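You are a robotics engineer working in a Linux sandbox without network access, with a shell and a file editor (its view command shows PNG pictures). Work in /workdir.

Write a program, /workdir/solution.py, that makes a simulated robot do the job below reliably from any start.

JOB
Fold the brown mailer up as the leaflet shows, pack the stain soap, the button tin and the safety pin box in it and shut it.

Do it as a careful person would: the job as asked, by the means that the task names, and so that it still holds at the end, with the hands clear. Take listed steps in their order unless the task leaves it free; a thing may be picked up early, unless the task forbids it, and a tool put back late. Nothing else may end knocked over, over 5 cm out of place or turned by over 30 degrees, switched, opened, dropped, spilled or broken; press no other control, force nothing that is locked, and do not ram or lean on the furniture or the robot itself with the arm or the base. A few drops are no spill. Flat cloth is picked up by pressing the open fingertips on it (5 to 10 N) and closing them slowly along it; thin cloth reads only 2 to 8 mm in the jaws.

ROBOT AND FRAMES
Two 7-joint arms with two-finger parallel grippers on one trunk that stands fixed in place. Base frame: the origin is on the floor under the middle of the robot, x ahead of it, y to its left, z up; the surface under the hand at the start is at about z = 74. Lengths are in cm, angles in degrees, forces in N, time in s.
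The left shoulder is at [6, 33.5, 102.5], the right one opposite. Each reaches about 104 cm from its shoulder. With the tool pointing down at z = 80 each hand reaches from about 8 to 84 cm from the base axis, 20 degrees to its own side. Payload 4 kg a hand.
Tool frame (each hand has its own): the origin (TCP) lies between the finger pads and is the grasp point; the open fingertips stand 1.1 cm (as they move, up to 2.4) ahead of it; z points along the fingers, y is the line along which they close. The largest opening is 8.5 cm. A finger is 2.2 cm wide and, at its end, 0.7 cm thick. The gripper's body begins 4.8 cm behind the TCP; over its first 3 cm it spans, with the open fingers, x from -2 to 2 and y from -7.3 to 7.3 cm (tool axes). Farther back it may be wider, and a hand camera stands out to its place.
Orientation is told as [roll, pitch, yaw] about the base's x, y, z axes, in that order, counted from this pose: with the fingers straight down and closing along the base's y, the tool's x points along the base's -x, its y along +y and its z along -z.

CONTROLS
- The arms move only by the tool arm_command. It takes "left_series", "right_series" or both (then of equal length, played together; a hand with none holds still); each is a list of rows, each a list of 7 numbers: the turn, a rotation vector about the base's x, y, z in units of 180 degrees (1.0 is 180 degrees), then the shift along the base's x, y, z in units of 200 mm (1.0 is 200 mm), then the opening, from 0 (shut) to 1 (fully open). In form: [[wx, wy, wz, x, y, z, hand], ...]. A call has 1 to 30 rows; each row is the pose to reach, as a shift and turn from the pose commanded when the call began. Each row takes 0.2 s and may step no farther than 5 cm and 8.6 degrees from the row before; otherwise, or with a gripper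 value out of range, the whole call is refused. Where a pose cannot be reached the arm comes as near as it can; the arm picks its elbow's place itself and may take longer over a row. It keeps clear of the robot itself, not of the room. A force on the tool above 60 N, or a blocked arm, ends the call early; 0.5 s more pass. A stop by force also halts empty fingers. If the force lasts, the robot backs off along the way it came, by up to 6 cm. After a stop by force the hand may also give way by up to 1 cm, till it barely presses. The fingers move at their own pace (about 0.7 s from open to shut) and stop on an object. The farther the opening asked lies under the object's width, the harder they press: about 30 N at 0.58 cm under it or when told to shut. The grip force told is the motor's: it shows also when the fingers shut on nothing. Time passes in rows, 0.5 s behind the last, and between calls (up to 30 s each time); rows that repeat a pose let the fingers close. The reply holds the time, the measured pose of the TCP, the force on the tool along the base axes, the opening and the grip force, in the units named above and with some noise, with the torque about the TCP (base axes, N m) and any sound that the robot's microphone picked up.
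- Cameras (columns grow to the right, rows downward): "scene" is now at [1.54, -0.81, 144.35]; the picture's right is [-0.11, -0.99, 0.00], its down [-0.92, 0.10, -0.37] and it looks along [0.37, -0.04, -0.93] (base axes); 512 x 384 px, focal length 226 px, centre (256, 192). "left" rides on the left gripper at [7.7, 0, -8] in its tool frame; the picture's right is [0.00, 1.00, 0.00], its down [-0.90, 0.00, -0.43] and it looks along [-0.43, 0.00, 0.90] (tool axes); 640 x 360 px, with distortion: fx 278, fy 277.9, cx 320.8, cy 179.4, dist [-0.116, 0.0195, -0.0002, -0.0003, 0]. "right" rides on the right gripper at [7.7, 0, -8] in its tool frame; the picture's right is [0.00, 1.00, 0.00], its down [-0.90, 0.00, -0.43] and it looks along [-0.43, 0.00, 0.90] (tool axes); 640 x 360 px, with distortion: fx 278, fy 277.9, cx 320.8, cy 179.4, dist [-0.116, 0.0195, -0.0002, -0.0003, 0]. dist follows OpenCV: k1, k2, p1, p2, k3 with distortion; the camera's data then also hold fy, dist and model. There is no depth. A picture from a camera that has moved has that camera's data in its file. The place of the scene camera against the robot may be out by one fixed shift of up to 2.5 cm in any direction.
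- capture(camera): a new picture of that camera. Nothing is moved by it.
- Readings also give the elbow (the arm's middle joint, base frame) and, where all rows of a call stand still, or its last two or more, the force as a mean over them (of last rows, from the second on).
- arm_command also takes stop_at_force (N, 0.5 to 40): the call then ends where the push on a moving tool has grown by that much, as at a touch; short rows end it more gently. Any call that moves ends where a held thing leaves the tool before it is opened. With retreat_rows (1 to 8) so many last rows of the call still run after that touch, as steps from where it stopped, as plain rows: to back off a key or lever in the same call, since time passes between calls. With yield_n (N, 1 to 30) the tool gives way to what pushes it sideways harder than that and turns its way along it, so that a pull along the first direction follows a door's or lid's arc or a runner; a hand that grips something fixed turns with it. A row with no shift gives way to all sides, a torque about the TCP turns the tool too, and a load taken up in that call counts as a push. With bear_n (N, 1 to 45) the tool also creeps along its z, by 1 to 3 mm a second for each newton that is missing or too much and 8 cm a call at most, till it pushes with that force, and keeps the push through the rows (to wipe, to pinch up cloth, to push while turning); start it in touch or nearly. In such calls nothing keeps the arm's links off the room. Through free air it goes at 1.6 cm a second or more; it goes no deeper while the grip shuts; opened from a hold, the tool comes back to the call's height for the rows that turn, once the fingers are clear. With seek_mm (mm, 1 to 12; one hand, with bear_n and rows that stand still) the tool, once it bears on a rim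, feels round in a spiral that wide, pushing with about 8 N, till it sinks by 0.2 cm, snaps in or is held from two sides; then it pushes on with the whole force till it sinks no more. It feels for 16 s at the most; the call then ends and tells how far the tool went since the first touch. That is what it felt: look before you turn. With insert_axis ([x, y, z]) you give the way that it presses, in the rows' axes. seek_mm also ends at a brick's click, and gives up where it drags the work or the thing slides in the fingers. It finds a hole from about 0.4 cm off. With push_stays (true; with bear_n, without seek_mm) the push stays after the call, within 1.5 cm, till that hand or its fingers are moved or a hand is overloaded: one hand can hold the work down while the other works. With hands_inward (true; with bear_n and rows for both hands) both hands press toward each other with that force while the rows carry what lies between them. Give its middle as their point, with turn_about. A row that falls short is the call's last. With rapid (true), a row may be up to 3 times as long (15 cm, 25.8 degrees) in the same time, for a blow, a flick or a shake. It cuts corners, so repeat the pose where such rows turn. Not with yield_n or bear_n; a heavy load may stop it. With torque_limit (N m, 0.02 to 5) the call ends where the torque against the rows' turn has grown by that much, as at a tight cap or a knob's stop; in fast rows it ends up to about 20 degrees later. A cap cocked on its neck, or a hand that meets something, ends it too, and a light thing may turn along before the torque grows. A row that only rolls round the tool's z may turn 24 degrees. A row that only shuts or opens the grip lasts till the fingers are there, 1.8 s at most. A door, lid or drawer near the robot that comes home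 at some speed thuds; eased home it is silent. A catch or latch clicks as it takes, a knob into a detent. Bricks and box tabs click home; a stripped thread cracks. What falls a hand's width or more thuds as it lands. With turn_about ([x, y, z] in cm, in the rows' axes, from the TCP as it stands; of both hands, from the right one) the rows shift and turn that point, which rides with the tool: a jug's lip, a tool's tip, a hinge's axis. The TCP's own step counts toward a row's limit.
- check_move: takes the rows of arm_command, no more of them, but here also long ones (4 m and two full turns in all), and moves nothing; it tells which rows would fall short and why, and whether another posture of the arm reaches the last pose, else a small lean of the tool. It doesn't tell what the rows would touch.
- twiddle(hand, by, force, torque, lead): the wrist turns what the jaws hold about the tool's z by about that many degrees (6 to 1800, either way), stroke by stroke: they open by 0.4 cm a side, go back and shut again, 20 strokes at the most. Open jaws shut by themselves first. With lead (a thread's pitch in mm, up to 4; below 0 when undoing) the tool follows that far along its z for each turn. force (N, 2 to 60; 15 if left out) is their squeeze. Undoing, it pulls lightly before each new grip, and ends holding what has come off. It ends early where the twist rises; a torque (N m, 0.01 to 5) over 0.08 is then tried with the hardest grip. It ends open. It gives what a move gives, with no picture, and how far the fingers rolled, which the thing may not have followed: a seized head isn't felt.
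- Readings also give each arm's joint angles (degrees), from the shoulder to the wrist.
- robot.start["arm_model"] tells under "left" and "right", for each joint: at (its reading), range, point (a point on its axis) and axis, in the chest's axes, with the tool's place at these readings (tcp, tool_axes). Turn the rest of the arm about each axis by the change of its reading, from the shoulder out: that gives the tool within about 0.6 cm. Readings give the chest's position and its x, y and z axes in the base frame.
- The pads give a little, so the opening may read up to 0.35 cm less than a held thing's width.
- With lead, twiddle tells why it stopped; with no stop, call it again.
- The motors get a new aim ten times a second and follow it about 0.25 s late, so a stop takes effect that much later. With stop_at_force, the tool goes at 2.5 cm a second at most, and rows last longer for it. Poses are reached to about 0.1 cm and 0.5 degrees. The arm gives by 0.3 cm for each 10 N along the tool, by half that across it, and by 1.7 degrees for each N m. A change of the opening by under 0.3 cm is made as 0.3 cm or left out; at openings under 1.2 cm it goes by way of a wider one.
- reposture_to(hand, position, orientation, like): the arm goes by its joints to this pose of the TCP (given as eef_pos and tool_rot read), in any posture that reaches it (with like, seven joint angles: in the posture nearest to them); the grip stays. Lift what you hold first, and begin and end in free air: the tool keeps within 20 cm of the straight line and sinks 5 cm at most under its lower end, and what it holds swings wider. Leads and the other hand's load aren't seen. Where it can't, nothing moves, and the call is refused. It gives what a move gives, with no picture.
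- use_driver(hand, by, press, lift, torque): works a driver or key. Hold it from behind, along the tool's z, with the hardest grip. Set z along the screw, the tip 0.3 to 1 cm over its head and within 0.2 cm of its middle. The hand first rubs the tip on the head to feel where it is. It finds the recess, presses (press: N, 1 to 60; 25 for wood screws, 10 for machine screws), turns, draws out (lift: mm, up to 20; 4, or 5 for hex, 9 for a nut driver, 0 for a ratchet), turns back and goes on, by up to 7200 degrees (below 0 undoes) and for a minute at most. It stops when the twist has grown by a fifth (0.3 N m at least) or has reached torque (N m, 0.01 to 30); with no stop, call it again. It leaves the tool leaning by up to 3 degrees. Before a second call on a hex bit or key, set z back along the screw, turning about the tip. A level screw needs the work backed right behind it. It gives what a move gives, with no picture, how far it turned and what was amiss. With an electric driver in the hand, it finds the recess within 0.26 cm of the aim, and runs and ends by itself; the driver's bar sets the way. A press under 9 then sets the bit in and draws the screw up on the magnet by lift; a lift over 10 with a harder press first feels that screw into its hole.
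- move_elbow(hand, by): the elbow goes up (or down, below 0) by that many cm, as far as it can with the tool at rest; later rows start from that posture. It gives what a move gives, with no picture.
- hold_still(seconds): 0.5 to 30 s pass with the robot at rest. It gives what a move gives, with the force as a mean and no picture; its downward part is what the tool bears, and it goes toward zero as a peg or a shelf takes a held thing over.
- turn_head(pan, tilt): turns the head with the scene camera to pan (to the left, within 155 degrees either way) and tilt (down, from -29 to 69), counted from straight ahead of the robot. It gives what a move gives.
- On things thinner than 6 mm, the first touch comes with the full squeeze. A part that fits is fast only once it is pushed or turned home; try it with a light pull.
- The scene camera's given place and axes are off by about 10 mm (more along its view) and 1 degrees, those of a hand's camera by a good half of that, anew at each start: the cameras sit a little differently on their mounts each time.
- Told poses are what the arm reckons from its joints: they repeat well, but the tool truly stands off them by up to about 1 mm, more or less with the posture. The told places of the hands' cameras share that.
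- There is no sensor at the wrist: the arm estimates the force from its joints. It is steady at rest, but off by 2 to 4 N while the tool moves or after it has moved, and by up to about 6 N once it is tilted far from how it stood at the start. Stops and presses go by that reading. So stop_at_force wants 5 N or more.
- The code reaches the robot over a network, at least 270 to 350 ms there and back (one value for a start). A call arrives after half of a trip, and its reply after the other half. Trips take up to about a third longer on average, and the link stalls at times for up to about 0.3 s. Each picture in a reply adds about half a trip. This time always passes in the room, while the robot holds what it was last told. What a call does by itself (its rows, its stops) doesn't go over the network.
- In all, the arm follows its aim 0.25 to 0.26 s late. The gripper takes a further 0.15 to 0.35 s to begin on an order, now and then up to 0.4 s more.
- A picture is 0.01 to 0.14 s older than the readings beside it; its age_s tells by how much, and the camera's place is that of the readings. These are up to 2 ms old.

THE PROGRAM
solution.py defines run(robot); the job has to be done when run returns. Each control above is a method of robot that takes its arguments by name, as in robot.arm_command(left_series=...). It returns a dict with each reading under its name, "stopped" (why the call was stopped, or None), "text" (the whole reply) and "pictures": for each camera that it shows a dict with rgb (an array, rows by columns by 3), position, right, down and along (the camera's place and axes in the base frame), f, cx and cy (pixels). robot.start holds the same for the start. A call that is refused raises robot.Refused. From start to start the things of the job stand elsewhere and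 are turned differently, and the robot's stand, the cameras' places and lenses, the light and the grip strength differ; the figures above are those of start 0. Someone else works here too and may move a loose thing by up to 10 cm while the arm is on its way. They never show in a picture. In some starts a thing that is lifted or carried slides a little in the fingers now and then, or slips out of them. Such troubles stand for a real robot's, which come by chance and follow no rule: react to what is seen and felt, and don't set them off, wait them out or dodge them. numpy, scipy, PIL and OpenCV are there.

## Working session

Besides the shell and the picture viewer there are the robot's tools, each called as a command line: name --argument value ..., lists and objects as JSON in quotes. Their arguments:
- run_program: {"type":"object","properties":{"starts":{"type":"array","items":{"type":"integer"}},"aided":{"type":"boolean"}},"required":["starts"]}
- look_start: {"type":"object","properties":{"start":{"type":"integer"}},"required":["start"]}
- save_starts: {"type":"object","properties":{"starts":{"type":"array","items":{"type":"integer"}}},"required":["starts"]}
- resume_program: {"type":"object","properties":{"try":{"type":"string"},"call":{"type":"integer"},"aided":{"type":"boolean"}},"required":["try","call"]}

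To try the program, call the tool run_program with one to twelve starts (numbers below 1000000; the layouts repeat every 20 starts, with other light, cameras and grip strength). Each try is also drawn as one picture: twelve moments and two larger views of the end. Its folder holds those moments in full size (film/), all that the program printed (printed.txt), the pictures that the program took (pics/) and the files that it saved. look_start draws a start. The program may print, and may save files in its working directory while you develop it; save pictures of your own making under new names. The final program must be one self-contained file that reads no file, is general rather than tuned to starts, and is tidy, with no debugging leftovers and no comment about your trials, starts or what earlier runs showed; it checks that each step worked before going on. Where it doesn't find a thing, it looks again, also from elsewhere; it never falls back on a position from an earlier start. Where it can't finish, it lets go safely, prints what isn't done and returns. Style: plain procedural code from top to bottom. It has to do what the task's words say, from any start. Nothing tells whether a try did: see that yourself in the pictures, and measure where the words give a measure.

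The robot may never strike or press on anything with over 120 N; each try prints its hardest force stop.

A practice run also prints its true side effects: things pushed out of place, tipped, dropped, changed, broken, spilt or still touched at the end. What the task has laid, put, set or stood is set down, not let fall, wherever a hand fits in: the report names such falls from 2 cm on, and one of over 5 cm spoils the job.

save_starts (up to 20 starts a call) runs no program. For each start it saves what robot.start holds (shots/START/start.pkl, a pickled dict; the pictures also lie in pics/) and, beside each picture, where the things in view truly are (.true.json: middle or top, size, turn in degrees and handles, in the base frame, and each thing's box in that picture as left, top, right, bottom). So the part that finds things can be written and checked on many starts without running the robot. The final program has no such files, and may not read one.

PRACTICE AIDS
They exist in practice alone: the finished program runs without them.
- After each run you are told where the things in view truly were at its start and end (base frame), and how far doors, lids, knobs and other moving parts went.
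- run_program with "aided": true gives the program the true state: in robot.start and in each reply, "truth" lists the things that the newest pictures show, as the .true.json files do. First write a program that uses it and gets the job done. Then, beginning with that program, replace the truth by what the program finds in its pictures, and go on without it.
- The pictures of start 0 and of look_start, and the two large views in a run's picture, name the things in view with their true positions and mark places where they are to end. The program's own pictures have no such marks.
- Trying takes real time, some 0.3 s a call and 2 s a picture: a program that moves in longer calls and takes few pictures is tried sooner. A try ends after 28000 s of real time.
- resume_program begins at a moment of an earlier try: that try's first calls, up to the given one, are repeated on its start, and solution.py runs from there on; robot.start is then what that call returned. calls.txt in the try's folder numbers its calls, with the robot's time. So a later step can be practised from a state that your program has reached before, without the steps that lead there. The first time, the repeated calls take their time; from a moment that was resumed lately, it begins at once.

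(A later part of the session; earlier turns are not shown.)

```bash
cd /workdir && for d in runs/079_start*; do echo "== $d"; sed -n '/lifting the lid/,/folding the left ears/p' $d/log.txt | grep -E 'B=|L=|^  \[|: ' | sed -E 's/ r\[[^]]*\]F\[[^]]*\]//; s/ box.*//; s/ err.*sh0/ sh0/; s/^ *//; s/^[0-9]+ l\[[^]]*\]//; s/\[[0-9]+\] [0-9. -]* sh/sh/' | tr -s ' ' | tr '\n' ';' | cut -c1-620; echo; done
```

```text
== runs/079_start21
sh0.98 |;F[8 0 2] B=2 L=23 T=7;F[7 0 1] L=25;F[-1 1 2] B=0 L=9 T=1;F[ 2 0 -1] B=16 L=44 T=4;F[0 0 0] B=15 L=45;F[ -5 0 -10] F=2 B=49 L=15 T=6;F[0 0 0] F=1 B=42 L=23 T=2;F[ 1 0 -1] B=28 L=21;sh0.93 | B28 L22;sh0.93 | F19;sh0.95 | B73 L-9;sh0.95 | B68 L-11;sh0.94 | F81 L-12;

== runs/079_start23
sh0.98 |;F[7 2 2] B=2 L=22 T=7;F[6 0 1] L=24;F[-1 0 2] B=0 L=8 T=1;F[0 1 0] B=15 L=46 T=4;F[-1 1 -2] B=14 L=47;F[ -7 0 -10] F=2 B=49 L=16 T=5;F[ 0 0 -2] B=41 L=24 T=2;F[ 0 1 -4] B=29 L=23;sh0.90 | B26 L26;sh0.89 | F20;sh0.95 | F18 B73 L-9;sh0.95 | B70 L-11;sh0.95 | F80;

== runs/079_start25
sh0.97 |;sh0.98 |;F[ 7 -1 1] B=1 L=24 T=7;F[5 1 2] L=26;F[-2 -1 0] B=0 L=9 T=1;F[ 3 1 -1] B=17 L=42 T=5;F[ 2 0 -1] B=17 L=43;F[-6 -1 -8] F=2 B=48 L=15 T=6 ro=1;F[0 0 1] F=1 B=43 L=23 T=2;F[ 0 -2 0] B=28 L=20;sh0.92 | B28 L21;sh0.92 | F19;sh0.94 L=-16(-12) | F18 B74 L-12;sh0.95 | B69;sh0.95 | F80;

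== runs/079_start26
sh0.98 |;sh0.98 |;F[ 9 -2 1] B=1 L=25 T=7;F[ 8 -1 1] L=26;F[1 1 2] L=10 T=1;F[ 5 1 -1] B=14 L=47 T=4;F[2 1 2] B=12 L=49;F[-5 0 -8] F=1 B=49 L=17 T=4;F[1 0 0] B=41 L=25 T=2;F[2 0 0] B=29 L=24;sh0.95 | B28 L25;sh0.94 | F19;sh0.95 | B74 L-9;sh0.95 | B70;sh0.95 | F80;

== runs/079_start27
sh0.98 |;F[6 1 1] L=25 T=7;F[5 1 2] L=26;F[ 0 -1 4] L=10 T=1;F[ 1 -1 -1] B=15 L=46 T=4;F[ 0 -1 0] B=14 L=48 T=4;F[-6 0 -9] F=2 B=48 L=17 T=5;F[ 0 0 -1] B=41 L=25 T=2;F[-1 0 0] B=28 L=23;sh0.97 | B27 L24;sh0.96 | F18 B25;sh0.94 | B74 L-9;sh0.95 | F17 B69;sh0.95 | F81;

== runs/079_start28
F[8 0 2] B=3 L=22 T=7;F[7 1 3] L=23;F[ 1 -1 2] B=0 L=8 T=1;F[1 1 0] B=16 L=44 T=4;F[0 2 1] B=15 L=45;F[ -7 0 -10] F=2 B=49 L=14 T=6 ro=1;F[ 0 -1 0] F=1 B=42 L=24 T=2;F[-1 0 -1] B=28 L=21;sh0.94 | B26 L25;sh0.94 | F22;sh0.95 L=-15(-10) | F19 B73 L-10;sh0.94 | B70 L-15;sh0.95 | F80;

== runs/079_start30
sh0.97 |;F[8 0 2] L=26 T=6;F[8 0 2] L=27;F[2 0 2] L=9 T=1;F[4 0 0] B=15 L=46 T=4;F[ 1 -1 1] B=14 L=48;F[-2 1 -8] F=2 B=50 L=16 T=4 ro=1;F[3 0 1] B=42 L=24 T=2;F[3 0 0] B=29 L=22;sh0.92 | B28 L23;sh0.93 | F19;sh0.92 L=-12(-8) | B74 L-8;sh0.95 | B70 L-10;sh0.96 | F81;

== runs/079_start37
sh0.98 |;sh0.98 |;F[ 7 -2 2] L=26 T=6;F[ 6 -2 2] L=27;F[ 0 -3 2] L=10 T=1;F[ 3 -1 0] B=16 L=44 T=4;F[ 2 -1 2] L=44;F[-4 -2 -8] F=2 B=47 L=17 T=5;F[ 1 -1 0] F=1 B=42 L=24 T=2;F[ 1 -2 0] B=27 L=21;sh0.84 | B26 L24;[118] stopped in row 11 (left hand): the arm was blocked; the commanded pose is now the measured one ;creasing the front wall: stopped in row 11 (left hand): the arm was blocked; the commanded pose is now the measured one;[120] stopped in row 3 (left hand): the arm was blocked; the commanded pose is now the measured one ;sh0.93 B=29 L=22 | F18 B28;[130] None left hand out of reach, approached as far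 as th

== runs/079_start38
sh0.98 |;F[7 0 0] L=25 T=6;F[ 6 0 -2] L=27;F[1 1 1] L=10 T=1;F[ 6 0 -1] B=16 L=44 T=4;F[0 0 0] B=15 L=46;F[ -6 0 -10] F=2 B=50 L=15 T=5;F[ 1 0 -1] F=1 B=42 L=24 T=2;F[ 0 -1 -2] B=29 L=22;sh0.94 | B26 L27;sh0.94 | F19;sh0.95 L=-15(-9) | F17 B72 L-9;sh0.94 | B68 L-11;sh0.94 | F80;

== runs/079_start39
sh0.97 | B-2 L2;F[ 8 -1 0] L=1;F[0 1 1] L=-0 T=1;F[ 7 -1 1] B=1 L=25 T=6;F[ 6 -2 2] L=27;F[1 0 2] L=10 T=1;F[ 1 -2 -1] B=14 L=47 T=4;F[ 0 -1 0] B=14 L=48;F[-7 0 -8] F=2 B=50 L=16 T=5;F[-1 0 1] B=42 L=25 T=2;F[ 0 -1 -1] B=29 L=23;sh0.88 | B24 L31;sh0.88 | F15;sh0.95 L=-14(-9) | F13 B72 L-9;sh0.94 | B67 L-7;sh0.92 | F82 B65 L-5;
```

```bash
cd /workdir && wc -l src/* && cat src/a_base.py
```

```text
  340 src/a_base.py
  315 src/b_see.py
  448 src/c_fold.py
  358 src/d_pack.py
   74 src/e_run.py
 1535 total
"""Folds a flat mailer blank, packs three small goods into it and shuts it.

Places on the mailer are given in its own frame: u runs from the front wall toward the lid, v to the
left and z up from the table. Lengths are in cm and angles in degrees. A pose of a hand is a list
[position, rotation, opening]; None keeps what the hand has.
"""
import re

import cv2
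import numpy as np
from scipy.optimize import least_squares
from scipy.spatial.transform import Rotation

LEFT, RIGHT = 1, -1
NAME = {LEFT: 'left', RIGHT: 'right'}
TABLE = 74.0
CARD = 0.3
STROKE = 8.5
PAD_WIDE, PAD_THICK = 1.05, 0.65
DOWN = np.diag([-1.0, 1.0, -1.0])
JOINT_RANGE = np.array([(-175, -20, -175, 2, -175, 0, -175), (175, 126, 175, 145, 175, 117, 175)], float)

now = {}     # the robot, its last reply, the commanded poses and what is known of the table
model = {}   # the mailer's place, its fold angles and the corrections to the cameras' mounts


class Stuck(Exception):
    """A step cannot go on as it stands."""


# ---------------------------------------------------------------- geometry

def vec(*values):
    return np.array(values, float)


def unit(v):
    return np.asarray(v, float) / np.linalg.norm(v)


def sin(angle):
    return np.sin(np.radians(angle))


def cos(angle):
    return np.cos(np.radians(angle))


def turn(axis, angle):
    return cv2.Rodrigues(unit(axis) * np.radians(angle))[0]


def through(keys, steps):
    """Points on the straight lines from each key to the next."""
    return [point for a, b in zip(keys, keys[1:]) for point in np.linspace(a, b, steps + 1)[1:]]


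def compose(tilt_x, tilt_y, yaw):
    return Rotation.from_rotvec([tilt_x, tilt_y, 0], degrees=True).as_matrix() @ turn([0, 0, 1], yaw) @ DOWN


def decompose(rotation, side):
    """The inverse of compose, with the yaw in the range that this arm's last joint covers."""
    axis = np.cross(rotation[:, 2], [0, 0, 1])
    length = np.linalg.norm(axis)
    tilt = axis / max(length, 1e-9) * np.arctan2(length, -rotation[2, 2])
    flat = Rotation.from_rotvec(-tilt).as_matrix() @ rotation @ DOWN
    lowest = 130 * side - 180
    yaw = (np.degrees(np.arctan2(flat[1, 0], flat[0, 0])) - lowest) % 360 + lowest
    return vec(*np.degrees(tilt[:2]), yaw)


def box_axes():
    return turn([0, 0, 1], model['yaw'])


def box_origin():
    return vec(model['x'], model['y'], TABLE)


def lean(to_u, to_v, yaw):
    """A tool whose wrist leans toward u and v; at yaw 0 its camera is on the front wall's side."""
    return box_axes() @ compose(-to_v, to_u, yaw)


def aim(to_wrist, to_camera):
    z = -unit(to_wrist)
    x = unit(to_camera - z * np.dot(to_camera, z))
    return box_axes() @ np.column_stack([x, np.cross(z, x), z])


def finger_length(opening):
    """How far the fingertips stand ahead of the tool's origin."""
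    return np.interp(opening, [0, .2, .35, .5, .65, .8, 1], [2.37, 2.36, 2.29, 2.15, 1.95, 1.68, 1.1])


def at(u, v, z, rotation, opening=0, offset=(0, 0, 0)):
    """The pose that puts the fingertips' middle, moved by offset in tool axes, on a place of the mailer."""
    point = box_origin() + box_axes() @ vec(u, v, z)
    return [point - rotation @ (vec(0, 0, finger_length(opening)) + offset), rotation, opening]


def against(point, normal, rotation, opening=0):
    """The pose that puts the fingertips' leading corner on a face with this normal."""
    lead = np.clip(-8 * rotation.T @ box_axes() @ normal, -1, 1)
    corner = vec(PAD_WIDE * lead[0], (PAD_THICK + opening * STROKE / 2) * lead[1], 0)
    return at(*point, rotation, opening, corner)


def upon(u, v, z, rotation, opening=0):
    """The pose that puts the fingertips' lower edge at the height z."""
    return at(u, v, z, rotation, opening, vec(PAD_WIDE * np.clip(-8 * rotation[2, 0], -1, 1), 0, 0))


# ---------------------------------------------------------------- the blank

def both_sides(half):
    return half + [(u, -v) for u, v in reversed(half)]


def blank_panels():
    """For each panel: the panel it hangs on, a point and the axis of its crease, and its flat outline."""
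    ear = [(5.95, 8.95), (5.95, 14.2), (10.2, 14.2), (11.5, 11.7), (11.7, 8.95)]
    wing = [(12.1, 8.2), (12.9, 10.2), (14, 11.8), (15.3, 13), (16.7, 13.6), (20.4, 13.6), (22.3, 8.2)]
    outer = [(-5.85, 9.3), (-5.85, 15.65), (5.85, 15.65), (5.85, 9.3)]
    top = [(-5.45, 15.65), (-5.45, 16.3), (5.45, 16.3), (5.45, 15.65)]
    inner = [(5.4, 16.3), (5.2, 22.45), (4, 22.45), (4, 22.8), (2, 22.8), (2, 22.45)]
    inner += [(-u, v) for u, v in reversed(inner)]
    tuck = [(22.9, 7.75), (26.6, 7.75), (28, 7.15), (28.6, 5.75)]
    panels = {'floor': (None, None, None, both_sides([(-5.65, 9.3), (5.65, 9.3)])),
              'front': ('floor', (-5.65, 0), (0, 1, 0), both_sides([(-11.9, 8.9), (-5.65, 8.9)])),
              'back': ('floor', (5.65, 0), (0, -1, 0), both_sides([(5.65, 8.9), (11.95, 8.9)])),
              'lid': ('back', (11.95, 0), (0, -1, 0), both_sides([(11.95, 8.2), (22.9, 8.2)])),
              'tuck': ('lid', (22.9, 0), (0, -1, 0), both_sides(tuck))}
    for side in NAME:
        for name, parent, crease, outline in (('front ear', 'front', 8.95, [(-u, v) for u, v in ear]),
                                              ('back ear', 'back', 8.95, ear),
                                              ('wing', 'lid', 8.2, wing),
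                                              ('outer', 'floor', 9.3, outer),
                                              ('top', ('outer', side), 15.65, top),
                                              ('inner', ('top', side), 16.3, inner)):
            panels[name, side] = (parent, (0, side * crease), (side, 0, 0), [(u, side * v) for u, v in outline])
    return panels


PANELS = blank_panels()


def panel_frames(folds):
    frames = {'floor': (np.eye(3), np.zeros(3))}
    for name, (parent, crease, axis, _) in PANELS.items():
        if parent:
            rotation, pivot = turn(axis, folds.get(name, 0)), vec(*crease, CARD / 2)
            base, shift = frames[parent]
            frames[name] = base @ rotation, base @ (pivot - rotation @ pivot) + shift
    return frames


def outside(name, folds, u, v, gap=0):
    """Where the blank's underside point (u, v) gets to with these folds, and the normal there."""
    rotation, shift = panel_frames(folds)[name]
    return rotation @ vec(u, v, -gap) + shift, -rotation[:, 2]


# ---------------------------------------------------------------- moving the arms

def reading(side, name):
    return np.array(now['reply'][f'{NAME[side]}_{name}'], float)


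def measured(side):
    rotation = Rotation.from_euler('xyz', reading(side, 'tool_rot'), degrees=True).as_matrix() @ DOWN
    return reading(side, 'eef_pos'), rotation


def fingertip(side):
    position, rotation = measured(side)
    return box_axes().T @ (position + rotation[:, 2] * finger_length(now[side][2]) - box_origin())


def turn_between(start, end, side):
    change = decompose(end, side) - decompose(start, side)
    if abs(change[2]) > 335:
        change[2] -= 360 * np.sign(change[2])
    return change


def blend(start, end, share, side):
    angles = decompose(start[1], side) + turn_between(start[1], end[1], side) * share
    return [start[0] + (end[0] - start[0]) * share, compose(*angles), end[2]]


def rows_between(start, end, speed, side):
    change = turn_between(start[1], end[1], side)
    angle = np.linalg.norm(change[:2]) + abs(change[2])
    return max(1, int(np.ceil(max(np.linalg.norm(end[0] - start[0]) / speed, angle / 8.2) - 1e-6)))


def plan_rows(paths, speed):
    """Cuts the hands' paths into rows that the robot takes, pose by pose and in step with each other."""
    rows = {side: [now[side]] for side in paths}
    for index in range(max(map(len, paths.values()))):
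        legs = {}
        for side, path in paths.items():
            start, goal = rows[side][-1], path[min(index, len(path) - 1)]
            legs[side] = start, [old if new is None else new for old, new in zip(start, goal)]
        count = max(rows_between(*legs[side], speed, side) for side in paths)
        for side in paths:
            rows[side] += [blend(*legs[side], (k + 1) / count, side) for k in range(count)]
    return {side: rows[side][1:] for side in paths}


def move(paths, speed=4.0, loaded=False, **options):
    """Runs one path for each hand named, at speed cm a row at most."""
    rows = plan_rows(paths, speed)
    while any(rows.values()):
        series = {}
        for side in rows:
            position, rotation, _ = now[side]
            series[NAME[side] + '_series'] = [
                [*(Rotation.from_matrix(r @ rotation.T).as_rotvec() / np.pi).tolist(),
                 *((p - position) / 20).tolist(), float(np.clip(o, 0, 1))] for p, r, o in rows[side][:30]]
        reply = now['reply'] = now['robot'].arm_command(**series, **options)
        short = re.search(r'\(row \d+: [^;]*; short by ([\d.]+) cm and ([\d.]+) degrees\)', reply['text'])
        stop = reply['stopped'] or (short[0] if short else '')
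        for side in rows:
            last = rows[side][:30][-1]
            now[side] = [*measured(side), last[2]] if stop else last
        nearly = short and stop == short[0] and float(short[1]) < 1.5 and float(short[2]) < 6
        if not stop:
            rows = {side: rest[30:] for side, rest in rows.items()}
        elif nearly or 'left the tool' in stop and not loaded:
            done = int(re.search(r'row (\d+)', stop)[1]) - (not nearly)
            rows = plan_rows({side: rest[done:] or [now[side]] for side, rest in rows.items()}, 4.9)
        elif 'as much as was asked' in stop:
            return
        else:
            raise Stuck(stop)


def go(side, path, **options):
    move({side: path}, **options)


def grip(side, width):
    """Sets the fingers and returns the width that they come to."""
    go(side, [[None, None, width / STROKE]] * 5)
    return float(reading(side, 'gripper_width'))


def wait(seconds):
    now['reply'] = now['robot'].hold_still(seconds=seconds)


def drawn_back(pose, distance):
    return [pose[0] - pose[1][:, 2] * distance, pose[1], pose[2]]


def raised(pose, height):
    return [pose[0] + vec(0, 0, height), pose[1], pose[2]]


def arm_places(side, angles):
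    """The tool's position and rotation for these joint angles, and a point on each joint and its axis."""
    arm = now['robot'].start['arm_model'][NAME[side]]
    rotation, shift, points, lines = np.eye(3), vec(*now['reply']['chest position']), [], []
    for axis, point, change in zip(arm['axis'], np.array(arm['point']), angles - arm['at']):
        points.append(rotation @ point + shift)
        lines.append(rotation @ axis)
        step = turn(axis, change)
        rotation, shift = rotation @ step, rotation @ (point - step @ point) + shift
    return rotation @ arm['tcp'] + shift, rotation @ np.transpose(arm['tool_axes']), np.array(points), np.array(lines)


def follow(side, angles, pose):
    """The joint angles that reach a pose nearby with the least motion from these."""
    for _ in range(3):
        tool, axes, points, lines = arm_places(side, angles)
        error = np.r_[pose[0] - tool, 30 * cv2.Rodrigues(pose[1] @ axes.T)[0][:, 0]]
        slopes = np.hstack([np.cross(lines, tool - points), 30 * lines])
        angles = angles + np.degrees(slopes @ np.linalg.solve(slopes.T @ slopes + np.eye(6), error))
    return angles


def swing_elbow(side, swivel):
    """Turns the elbow to stand swivel degrees outward of straight up, the tool staying where it is."""
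    position, rotation, _ = now[side]

    def misfit(angles):
        tool, axes, points, _ = arm_places(side, angles)
        line, elbow = unit(points[5] - points[1]), points[3] - points[1]
        up = unit(vec(0, 0, 1) - line * line[2])
        outward = np.degrees(np.arctan2(side * elbow @ np.cross(up, line), elbow @ up))
        return np.r_[tool - position, 20 * (axes - rotation).ravel(), .1 * (outward - swivel)]

    angles = reading(side, 'joint angles')
    if abs(misfit(angles)[-1]) > .5 or angles[5] < 0:
        guesses = np.clip(angles, *JOINT_RANGE), vec(0, 30, 0, 100, 0, 55, -90), vec(0, 30, 0, 100, 0, 55, 90)
        fits = (least_squares(misfit, guess, bounds=JOINT_RANGE, x_scale=50, ftol=1e-4) for guess in guesses)
        like = next((found.x for found in fits if found.cost < .05), angles)
        orientation = Rotation.from_matrix(rotation @ DOWN).as_euler('xyz', degrees=True)
        try:
            now['reply'] = now['robot'].reposture_to(hand=NAME[side], position=position.tolist(),
                                                     orientation=orientation.tolist(), like=like.tolist())
        except now['robot'].Refused:
            now['reply'] = now['robot'].move_elbow(hand=NAME[side], by=20)


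def rest_pose(side, yaw=230):
    """Beside the mailer and above it; at the usual yaw the camera looks across it."""
    return at(max(0, 39 - model['x']), 22 * side, 21, lean(0, 0, yaw * side), 1)


def rest(*sides):
    move({side: [rest_pose(side)] for side in sides})


def ready(left, right):
    """Gives each hand, where it rests, the yaw and the elbow's swivel that the next step needs."""
    wanted = {LEFT: left, RIGHT: right}
    move({side: [rest_pose(side, yaw * side)] for side, (yaw, _) in wanted.items()})
    for side, (_, swivel) in wanted.items():
        swing_elbow(side, swivel)


def press(side, u, v, rotation, opening, force, height=14):
    """Holds the mailer down with the fingertips."""
    go(side, [upon(u, v, height, rotation, opening), upon(u, v, 1.3, rotation, opening)])
    wanted, z = reading(side, 'wrist_force')[2] + force, CARD - .7
    for _ in range(4):
        go(side, [upon(u, v, z, rotation, opening)] * 2, speed=.5)
        lacking = wanted - reading(side, 'wrist_force')[2]
        if lacking < 4:
            return
        z -= min(.55, lacking / 25)


def lift_off(side, height=18):
    go(side, [raised(now[side], height)])
    rest(side)
```

```bash
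cd /workdir && cat src/c_fold.py
```

```text
# ---------------------------------------------------------------- folding

def slide(x, beside):
    """Drags the mailer by both flat side flaps until it lies square at x."""
    goal = vec(x, best_place(x, beside), 0)

    def fingers(z):
        return {side: upon(0, 13.5 * side, z, lean(8, 14 * side, 90 * side)) for side in NAME}

    for _ in range(5):
        start = vec(model['x'], model['y'], model['yaw'])
        if np.all(abs(goal - start) < (1, 1.3, 4)):
            return
        lag = .15 * (goal - start) + np.clip(goal - start, (-.3, -.3, -2), (.3, .3, 2))
        way = best_way(start, goal) + [goal + lag]
        ready((90, 5), (-90, 20))
        move({side: [fingers(16)[side], fingers(1.3)[side]] for side in NAME})
        move({side: [fingers(-.45)[side]] for side in NAME}, speed=.5)
        paths = {side: [] for side in NAME}
        for place in way:
            model.update(zip(('x', 'y', 'yaw'), place))
            for side in NAME:
                paths[side].append(fingers(-.45)[side])
        move(paths, speed=.9)
        move({side: [fingers(1.3)[side]] for side in NAME}, speed=.6)
        move({side: [fingers(16)[side]] for side in NAME})
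        rest(LEFT, RIGHT)
        model.update(zip(('x', 'y', 'yaw'), goal))
        look()
    raise Stuck('the blank does not slide into place')


def slide_near():
    """Near the table's edge there is room for a hand behind the lid."""
    slide(max(now['edge'] + 10.5, 31), (0,))


def working_x():
    return min(43, now['edge'] + 20)


def slide_back():
    """Further back there is room for the hands in front of the mailer and beside it."""
    slide(working_x(), (-25.5, 36))


def feel_edge(side, rotation, crease, outward, radius):
    """Feels for the table and for a flat flap's free edge with the side of the shut fingers.

    Returns a function for poses on the edge's arc about the crease: at an angle, pressed in by bite,
    and with the fingertips drop below the edge.
    """
    def beside(distance, z):
        return at(*(crease + outward * (distance + PAD_WIDE)), z, rotation)

    go(side, [beside(radius + .9, 14), beside(radius + .9, 1)])
    go(side, [beside(radius + .9, -.25)] * 3, speed=.4)
    floor = fingertip(side)[2] - .04
    if floor > .2:
        raise Stuck('the fingers came down on something')
    go(side, [beside(radius + .9, floor)])
    for depth in (.35, .65, .95, 1.25):
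        go(side, [beside(radius - depth, floor)] * 3, speed=.4)
        edge = (fingertip(side)[:2] - crease) @ outward - PAD_WIDE
        if edge - (radius - depth) > .25:
            return lambda angle, bite, drop=0: beside(edge - radius + (radius - bite) * cos(angle),
                                                      floor + max(0, (radius - bite) * sin(angle) - drop))
    raise Stuck('the edge of the card is not felt')


def first_lift(side, arc, keys):
    """Raises a flat flap by friction on its edge, first a little and then far enough to leave a gap under it."""
    go(side, [arc(0, .3)] * 2 + [arc(angle, .3) for angle in (*range(1, 12), 11)]
       + [arc(9, .15), arc(6, 0), arc(3, -.5), arc(2, -1), arc(0, -1)])
    go(side, [arc(0, -.3)] + [arc(*keys[0])] * 3 + [arc(*key) for key in through(keys, 9)])
    go(side, [arc(20, .3), arc(10, 0), arc(6, -.8), arc(0, -.8)], speed=1)


def hold_behind_front():
    """Holds the floor down with the right hand leaning out of the way of the back wall and of the left arm."""
    press(RIGHT, -1.8, -1.5, lean(-22, -14, 32), .5, 26, 10)


def pinch(side, what):
    if not .03 < grip(side, 0) < .6:
        raise Stuck(f'the {what} is not in the fingers')


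def start_lid():
    """Lifts the tuck's edge off the table, pinches it and pulls the back wall up by it, which starts that crease."""
    def clasping(back, lid, width, gap=0):
        edge = outside('tuck', {'back': back, 'lid': lid}, 28.6, 2)[0] + vec(gap, 0, 0)
        rotation = lean(np.interp(back + lid, [9, 65, 110], [14, 25, -20]), 0, 90)
        return at(*edge, rotation, width / STROKE, vec(0, -max(width, CARD) / 2, -2.2))

    now['creases'] = 'back', 'lid'
    slide_near()
    ready((60, 10), (-60, 30))
    go(LEFT, [at(24, 4, 24, lean(0, 0, 30))])
    if model['back'] + model['lid'] < 5:
        press(RIGHT, 6.5, -4, lean(5, -15, -60), .6, 22)
        arc = feel_edge(LEFT, lean(0, 0, 0), vec(11.95, -4), vec(1, 0), 16.65)
        first_lift(LEFT, arc, [(0, .3), (10, .33), (19, .36), (29, .4)])
        move({side: [raised(now[side], 10)] for side in NAME})
        model.update(back=0, lid=9)
    hold_behind_front()
    first = max(model['back'], 0), model['lid'], STROKE
    steep = first[0], max(65 - first[0], first[1]), 3.5
    go(LEFT, [raised(clasping(*first, 1.2), 6)] * 2)
    go(LEFT, [clasping(*first, 1.2)] + [clasping(*key) for key in through([first, steep], 24)], speed=1.5)
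    go(LEFT, [clasping(*steep[:2], width) for width in (2.5, 1.5, 0)])
    pinch(LEFT, 'tuck')
    go(LEFT, [clasping(*key, 0) for key in through([steep[:2], (65, 38), (36, 36)], 15)])
    grip(LEFT, 3)
    go(LEFT, [drawn_back(now[LEFT], 7)])
    rest(LEFT)
    lift_off(RIGHT, 12)
    model.update(back=32, lid=32)
    look()
    return model['back'] > 15 and model['back'] + model['lid'] > 40


def way_under_lid():
    return [at(u, v, z, lean(tilt, 0, 180)) for u, v, z, tilt in
            ((12, 16, 26, 0), (28.5, 0, 25, 0), (28.5, 0, 1, 0), (25, 0, 1, 12), (22, 0, 1, 20), (18, 0, 1.2, 28),
             (14, 0, 1.6, 35))]


def start_front():
    """Holds the front wall flat and lifts the rest of the blank, which starts the front wall's crease."""
    def lifting(angle):
        pivot, rotation = vec(-5.65, 0, 0), turn([0, -1, 0], angle)
        point, normal = outside('back', {'back': 35}, 8.2, 0)
        return against(pivot + rotation @ (point - pivot), rotation @ normal, lean(37, 0, 180))

    now['creases'] = 'front', 'back', 'lid'
    slide_near()
    ready((180, 5), (-90, 20))
    press(RIGHT, -6.9, 0, lean(-10, -8, -90), 0, 28)
    way_in = way_under_lid()
    go(LEFT, way_in[:3])
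    go(LEFT, way_in[3:] + [lifting(angle) for angle in (*range(3, 55, 3), 54)], speed=1)
    go(LEFT, [lifting(angle) for angle in range(50, 9, -8)] + way_in[::-1])
    rest(LEFT)
    go(RIGHT, [raised(now[RIGHT], 4)], speed=.5)
    lift_off(RIGHT, 12)
    model['front'] = 22
    look()
    return model['front'] > 12


def fold_back():
    def pushing(back):
        rotation = lean(np.interp(back, [60, 140], [37, 25]), 0, 180)
        return against(*outside('back', {'back': back}, 10.75, 0), rotation)

    now['creases'] = 'back', 'lid'
    slide_near()
    ready((180, 5), (0, 15))
    hold_behind_front()
    way_in = way_under_lid()
    go(LEFT, way_in[:3])
    go(LEFT, way_in[3:], speed=1)
    go(LEFT, [pushing(back) for back in (*range(40, 147, 5), 147)])
    wait(20)
    go(LEFT, [pushing(back) for back in range(140, 55, -10)] + way_in[::-1])
    rest(LEFT)
    lift_off(RIGHT, 12)
    model.update(back=70, lid=-12)
    look()
    return model['back'] > 57


def fold_front():
    v = -2

    def tool(angle):
        return lean(np.interp(angle, [45, 110], [0, -25]), 0, 0)

    def pushing(angle):
        if angle > 80:
            return against(*outside('front', {'front': angle}, -10.45, v), tool(angle))
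        point = outside('front', {'front': angle}, -11.9 + np.interp(angle, [30, 60], [.5, 0]), v)[0]
        return at(*point - vec(0, 0, np.clip(point[2] - .25, 0, 1.4)), tool(angle), 0, vec(-PAD_WIDE, 0, 0))

    now['creases'] = 'front',
    slide_back()
    ready((270, 10), (0, 20))
    press(LEFT, 1.7, 2.5, lean(3, 22, 270), 0, 30)
    go(RIGHT, [at(-13.8, -17, 18, tool(0)), at(-13.8, v, 12, tool(0)), at(-13.8, v, .25, tool(0))])
    go(RIGHT, [pushing(angle) for angle in (*range(12, 60, 3), *range(60, 141, 5), 140)], speed=1)
    wait(8)
    go(RIGHT, [pushing(angle) for angle in range(130, 59, -10)] + [at(-12, v, 12, tool(0)), at(-11, -17, 18, tool(0))])
    rest(RIGHT)
    lift_off(LEFT)
    model['front'] = 72
    look()
    return model['front'] > 55


def hold_floor(side):
    press(side, 0, .7 * side, lean(0, 12 * side, 270 * side), .75, 30, 16)


def fold_ears(side):
    names = now['creases'] = ('front ear', side), ('back ear', side)
    slide_back()
    ready(*(((125, -5), (-270, 15)) if side == LEFT else ((270, 10), (-125, 15))))
    hold_floor(-side)
    for end, name in zip((-1, 1), names):
        if model[name] > 40:
            continue
        rotation = lean(-5 * end, 45 * side, 125 * side)

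        def pushing(angle, gap=0):
            return against(*outside(name, {'front': 68, 'back': 68, name: angle}, 7.8 * end, 12.7 * side, gap), rotation)

        go(side, [at(10.5 * end, 20 * side, 10, rotation), at(10.5 * end, 18 * side, 3, rotation), pushing(0, 3)]
           + [pushing(angle) for angle in range(0, 146, 5)])
        wait(8)
        go(side, [pushing(angle) for angle in range(135, 69, -20)]
           + [at(3 * end, 17 * side, 4, rotation), at(3 * end, 20 * side, 10, rotation)])
        model[name] = 85
    rest(side)
    lift_off(-side)
    look()
    return min(model[name] for name in names) > 40


def flap_point(side, outer, top, inner, u, distance):
    """The underside of a side flap, distance from the inner wall's crease."""
    folds = {('outer', side): outer, ('top', side): top, ('inner', side): inner}
    return outside(('inner', side), folds, u, (16.3 + distance) * side)


def raise_side(side):
    """Lifts a side flap by its edge, which creases its top, and then pushes its outer wall up from below."""
    upright, slanted = lean(0, 0, 90 * side), lean(0, 48 * side, 90 * side)
    names = ('outer', side), ('top', side), ('inner', side)

    def spot(outer, roll, distance):
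        return flap_point(side, outer, roll - min(15, roll / 2), min(15, roll / 2), 0, distance)

    def on_edge(outer, roll):
        point = spot(outer, roll, 6.15)[0]
        point -= .3 * unit(point - vec(0, 9.3 * side, 0))
        return at(0, point[1] + PAD_WIDE * side, max(.15, point[2] - .8), upright)

    def on_face(outer, roll, distance=2):
        return against(*spot(outer, roll, distance), slanted)

    now['creases'] = names[:2]
    if side == RIGHT and model['outer', side] < 8:
        slide_back()
    ready(*(((90, -4), (-270, 15)) if side == LEFT else ((270, 10), (-90, 10))))
    hold_floor(-side)
    if sum(model[name] for name in names) < 25:
        arc = feel_edge(side, upright, vec(0, 9.3 * side), vec(0, side), 13.15)
        first_lift(side, arc, [(0, .28), (10, .3), (19, .42), (28, .72)])
        go(side, [on_edge(0, 8)] * 2 + [on_edge(*key) for key in through([(0, 8), (10, 20), (15, 32), (12, 55), (6, 92)], 5)]
           + [on_edge(2, 70), on_edge(0, 50), at(0, 23.5 * side, 4, upright)])
    else:
        go(side, [at(0, 24 * side, 14, upright), at(0, 24 * side, 4, upright)])
    go(side, [upon(0, v * side, z, lean(0, tilt * side, 90 * side)) for v, z, tilt in
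              ((22.8, .6, 15), (21.2, .15, 32), (19.2, .15, 48))], speed=1.5)
    go(side, [on_face(*key) for key in through([(3, 42, 2.2), (25, 50, 2), (55, 55, 2), (88, 60, 2)], 6)]
       + [on_face(70, 55), on_face(55, 48), on_face(35, 40), at(0, 22 * side, 10, slanted), at(0, 22 * side, 19, upright)])
    rest(side)
    lift_off(-side)
    model.update(zip(names, (42, 40, 5)))
    look()
    return model[names[0]] > 25 and model[names[1]] + model[names[2]] > 15


def on_ears(side, angle, height):
    """The fingertips on the slanted corners of both ears, for front and back walls that stand at this angle."""
    u = 5.65 + 5.2 * cos(angle) - 3.9 * sin(angle)
    z = .15 + 5.2 * sin(angle) + 3.9 * cos(angle) + height
    v = np.interp(angle, [66, 80], [9.3, 9.0]) * side
    return at(0, v, z, lean(0, 0, 270 * side), 2 * (u - PAD_THICK) / STROKE)


def squeeze_ears(side, angles):
    """Pulls the front and back walls upright by pressing their ears down."""
    for angle in angles:
        go(side, [on_ears(side, angle, -.3)] * 4, speed=.4)


WALL_U = {LEFT: -.5, RIGHT: 0}


def wall_tool(side, roll=0):
    """The tool's turn for pinching a side wall, its camera clear of the lid."""
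    upright = compose(0, -15, 180) if side == LEFT else compose(0, 0, 0)
    return box_axes() @ turn([1, 0, 0], -side * roll) @ upright


def on_wall(side, z, width, roll=0, gap=0):
    """The fingers on either side of a side wall, the outer one gap short of where the upright wall belongs."""
    return at(WALL_U[side], (9.45 + gap - max(width, .9) / 2) * side, z, wall_tool(side, roll), width / STROKE)


def inner_finger(side, point, roll, width, offset=0):
    """The pose that puts the pad of the finger nearer the middle of the box offset short of this point."""
    position, rotation, opening = at(*point, wall_tool(side, roll), width / STROKE)
    across = rotation[:, 1] * np.sign(rotation[:, 1] @ box_axes()[:, 1] * side)
    return [position + across * (width / 2 + offset), rotation, opening]


def push_side(side, keys):
    """Pushes a raised side flap on with one fingertip."""
    go(side, [inner_finger(side, flap_point(side, outer, fold / 2, fold / 2, WALL_U[side], 4)[0], roll, 7, offset)
              for outer, fold, roll, offset in keys], speed=1)


def roll_inner(side):
    """Rolls the inner wall over the ears and pinches it to the outer wall. Returns the double wall's thickness."""
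    def clasping(outer, fold, height):
        inside = flap_point(side, outer, fold / 2, fold / 2, WALL_U[side], 4.5)[0]
        span = outside(('outer', side), {('outer', side): outer}, WALL_U[side], (9.3 + height) * side)[0] - inside
        return inner_finger(side, inside, np.degrees(np.arctan2(-span[2], span[1] * side)), np.linalg.norm(span))

    push_side(side, [(58, 90, 32, .3), (65, 100, 30, 0)])
    for key in ((75, 108, 3.4), (86, 115, 3), (90, 128, 2.5), (90, 140, 2.2), (90, 160, 2)):
        go(side, [clasping(*key)] * 3, speed=1)
        if reading(side, 'wrist_force')[2] > 16:
            raise Stuck('the inner wall jams')
    for z, width in ((1.1, 3.2), (1.1, 2.4), (1.25, 1.6), (1.4, .85), (1.4, 0)):
        go(side, [on_wall(side, z, width)] * 4)
    for _ in range(3):
        if reading(side, 'gripper_width') < 1.05:
            break
        go(side, [on_wall(side, 1.4, 0, roll) for roll in (6, -6, 6, 0, 0)])
    thickness = float(reading(side, 'gripper_width'))
    go(side, [on_wall(side, 1.4, 3.5, gap=.5)] * 5)
    return thickness


def seat_wall(side):
    """Presses on a double wall's top, which clicks its tabs into the floor's slots."""
    def above(z):
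        return at(-1.5, 8.9 * side, z, lean(0, 0, 270 if side == LEFT else -90))

    go(side, [on_wall(side, 9, 3.5, gap=.5), above(9)] + [above(8)] * 3)
    go(side, [above(5.75)] * 3, speed=.4)
    go(side, [above(9), at(-3, 14 * side, 20, now[side][1])])


def roll_side(side):
    now['creases'] = ('outer', side), ('top', side), ('inner', side)
    if side == RIGHT:
        ready((270, 10), (0, 40))
        go(LEFT, [on_ears(LEFT, 66, 10), on_ears(LEFT, 66, 1), on_ears(LEFT, 66, 1)])
        squeeze_ears(LEFT, (66, 72, 78))
    else:
        ready((180, -25), (0, 15))
        go(RIGHT, [at(-2, -20, 18, lean(0, 0, 0), .45)] + [on_wall(RIGHT, 9, 3.8, gap=1.3)] * 3)
        go(RIGHT, [on_wall(RIGHT, 2, 3.8, gap=1.3)], speed=1)
        go(RIGHT, [on_wall(RIGHT, 2, 0)] * 5)
        go(LEFT, [at(-2, 22, 22, lean(-10, 15, 180), .8)])
    go(side, [inner_finger(side, vec(WALL_U[side], v * side, z), 45, 7, .65) for v, z in ((21, 17), (19, 9))])
    push_side(side, [(45, 55, 45, .65), (52, 75, 38, .65)])
    if side == RIGHT:
        squeeze_ears(LEFT, (84, 90, 95, 89.5))
    thickness = roll_inner(side)
    go(-side, [[now[-side][0] + vec(0, 0, 1), None, .35]] * 4)
    lift_off(-side, 12)
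    seat_wall(side)
    rest(side)
    model.update({'front': 88, 'back': 88, ('outer', side): 89, ('top', side): 88, ('inner', side): 92,
                  ('front ear', side): 90, ('back ear', side): 90})
    now['creases'] = ('outer', side),
    look()
    return thickness < 1.2 and model['outer', side] > 80


def hold_front(side):
    """Pinches the front wall."""
    rotation = lean(0, 8 * side, 270 * side)
    go(side, [at(-5.75, 4 * side, 13, rotation, .3), at(-5.75, 4 * side, 3.2, rotation, .3)])
    pinch(side, 'front wall')


def release_front(side):
    grip(side, 2.5)
    go(side, [drawn_back(now[side], 12)])
    rest(side)


def bring_tray():
    """Slides the folded tray, by its front wall, to where both hands reach it well."""
    goal = vec(working_x(), best_place(working_x(), (-14, 30)), 0)
    if np.any(abs(goal - vec(model['x'], model['y'], model['yaw'])) > (2.5, 2.5, 5)):
        ready((270, 10), (-240, 10))
        hold_front(LEFT)
        model.update(zip(('x', 'y', 'yaw'), goal))
        go(LEFT, [at(-5.75, 4, 3.2, lean(0, 8, 270))], speed=1)
        release_front(LEFT)
        look()
    return True


def bend_tuck():
    """Pinches the tuck from the side and rolls it over."""
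    def pinching(angle, opening, out=0):
        rotation, shift = panel_frames({**model, 'tuck': angle})['tuck']
        return at(*(rotation @ vec(26.5, -5.6 - out, CARD / 2) + shift), aim([0, -1, 0], -rotation[:, 0]), opening)

    now['creases'] = 'tuck',
    start = max(model['tuck'], 0)
    ready((270, 10), (0, 10))
    hold_front(LEFT)
    go(RIGHT, [pinching(start, .4, 16)])
    go(RIGHT, [pinching(start, .4, 10), pinching(start, .4)])
    pinch(RIGHT, 'tuck')
    go(RIGHT, [pinching(angle, 0) for angle in np.linspace(start, 142, 28)])
    pinch(RIGHT, 'tuck')
    go(RIGHT, [pinching(angle, 0) for angle in np.linspace(142, 72, 10)])
    go(RIGHT, [pinching(72, .25)] * 4 + [pinching(72, .25, 12), at(0, -22, 22, lean(0, 0, 0), .4)])
    rest(RIGHT)
    release_front(LEFT)
    model['tuck'], now['creases'] = 78, ()
    look()
    return True


def bend_wing(side):
    name, rotation = ('wing', side), lean(-5, 48 * side, 125 * side)

    def pushing(angle, gap=0):
        folds = {**model, 'lid': model['lid'] + np.interp(angle, [0, 25, 90, 147], [0, 12, 1, -8]), name: angle}
        return against(*outside(name, folds, 15.25, 11.6 * side, gap), rotation)

    now['creases'] = name,
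    ready(*(((125, -5), (-270, 15)) if side == LEFT else ((270, 10), (-125, -5))))
    hold_front(-side)
    u = outside('lid', model, 15.25, 0)[0][0] + 3.5
    go(side, [at(u, 23 * side, 19, rotation), at(u, 21 * side, 17, rotation), at(u, 17 * side, 11, rotation), pushing(0, 2)]
       + [pushing(angle) for angle in (*range(0, 148, 7), 147)])
    wait(8)
    go(side, [pushing(angle) for angle in range(140, 59, -20)] + [at(2, 17 * side, 11, rotation), at(2, 21 * side, 17, rotation)])
    rest(side)
    release_front(-side)
    model[name] = 82
    look()
    return model[name] > 66
```

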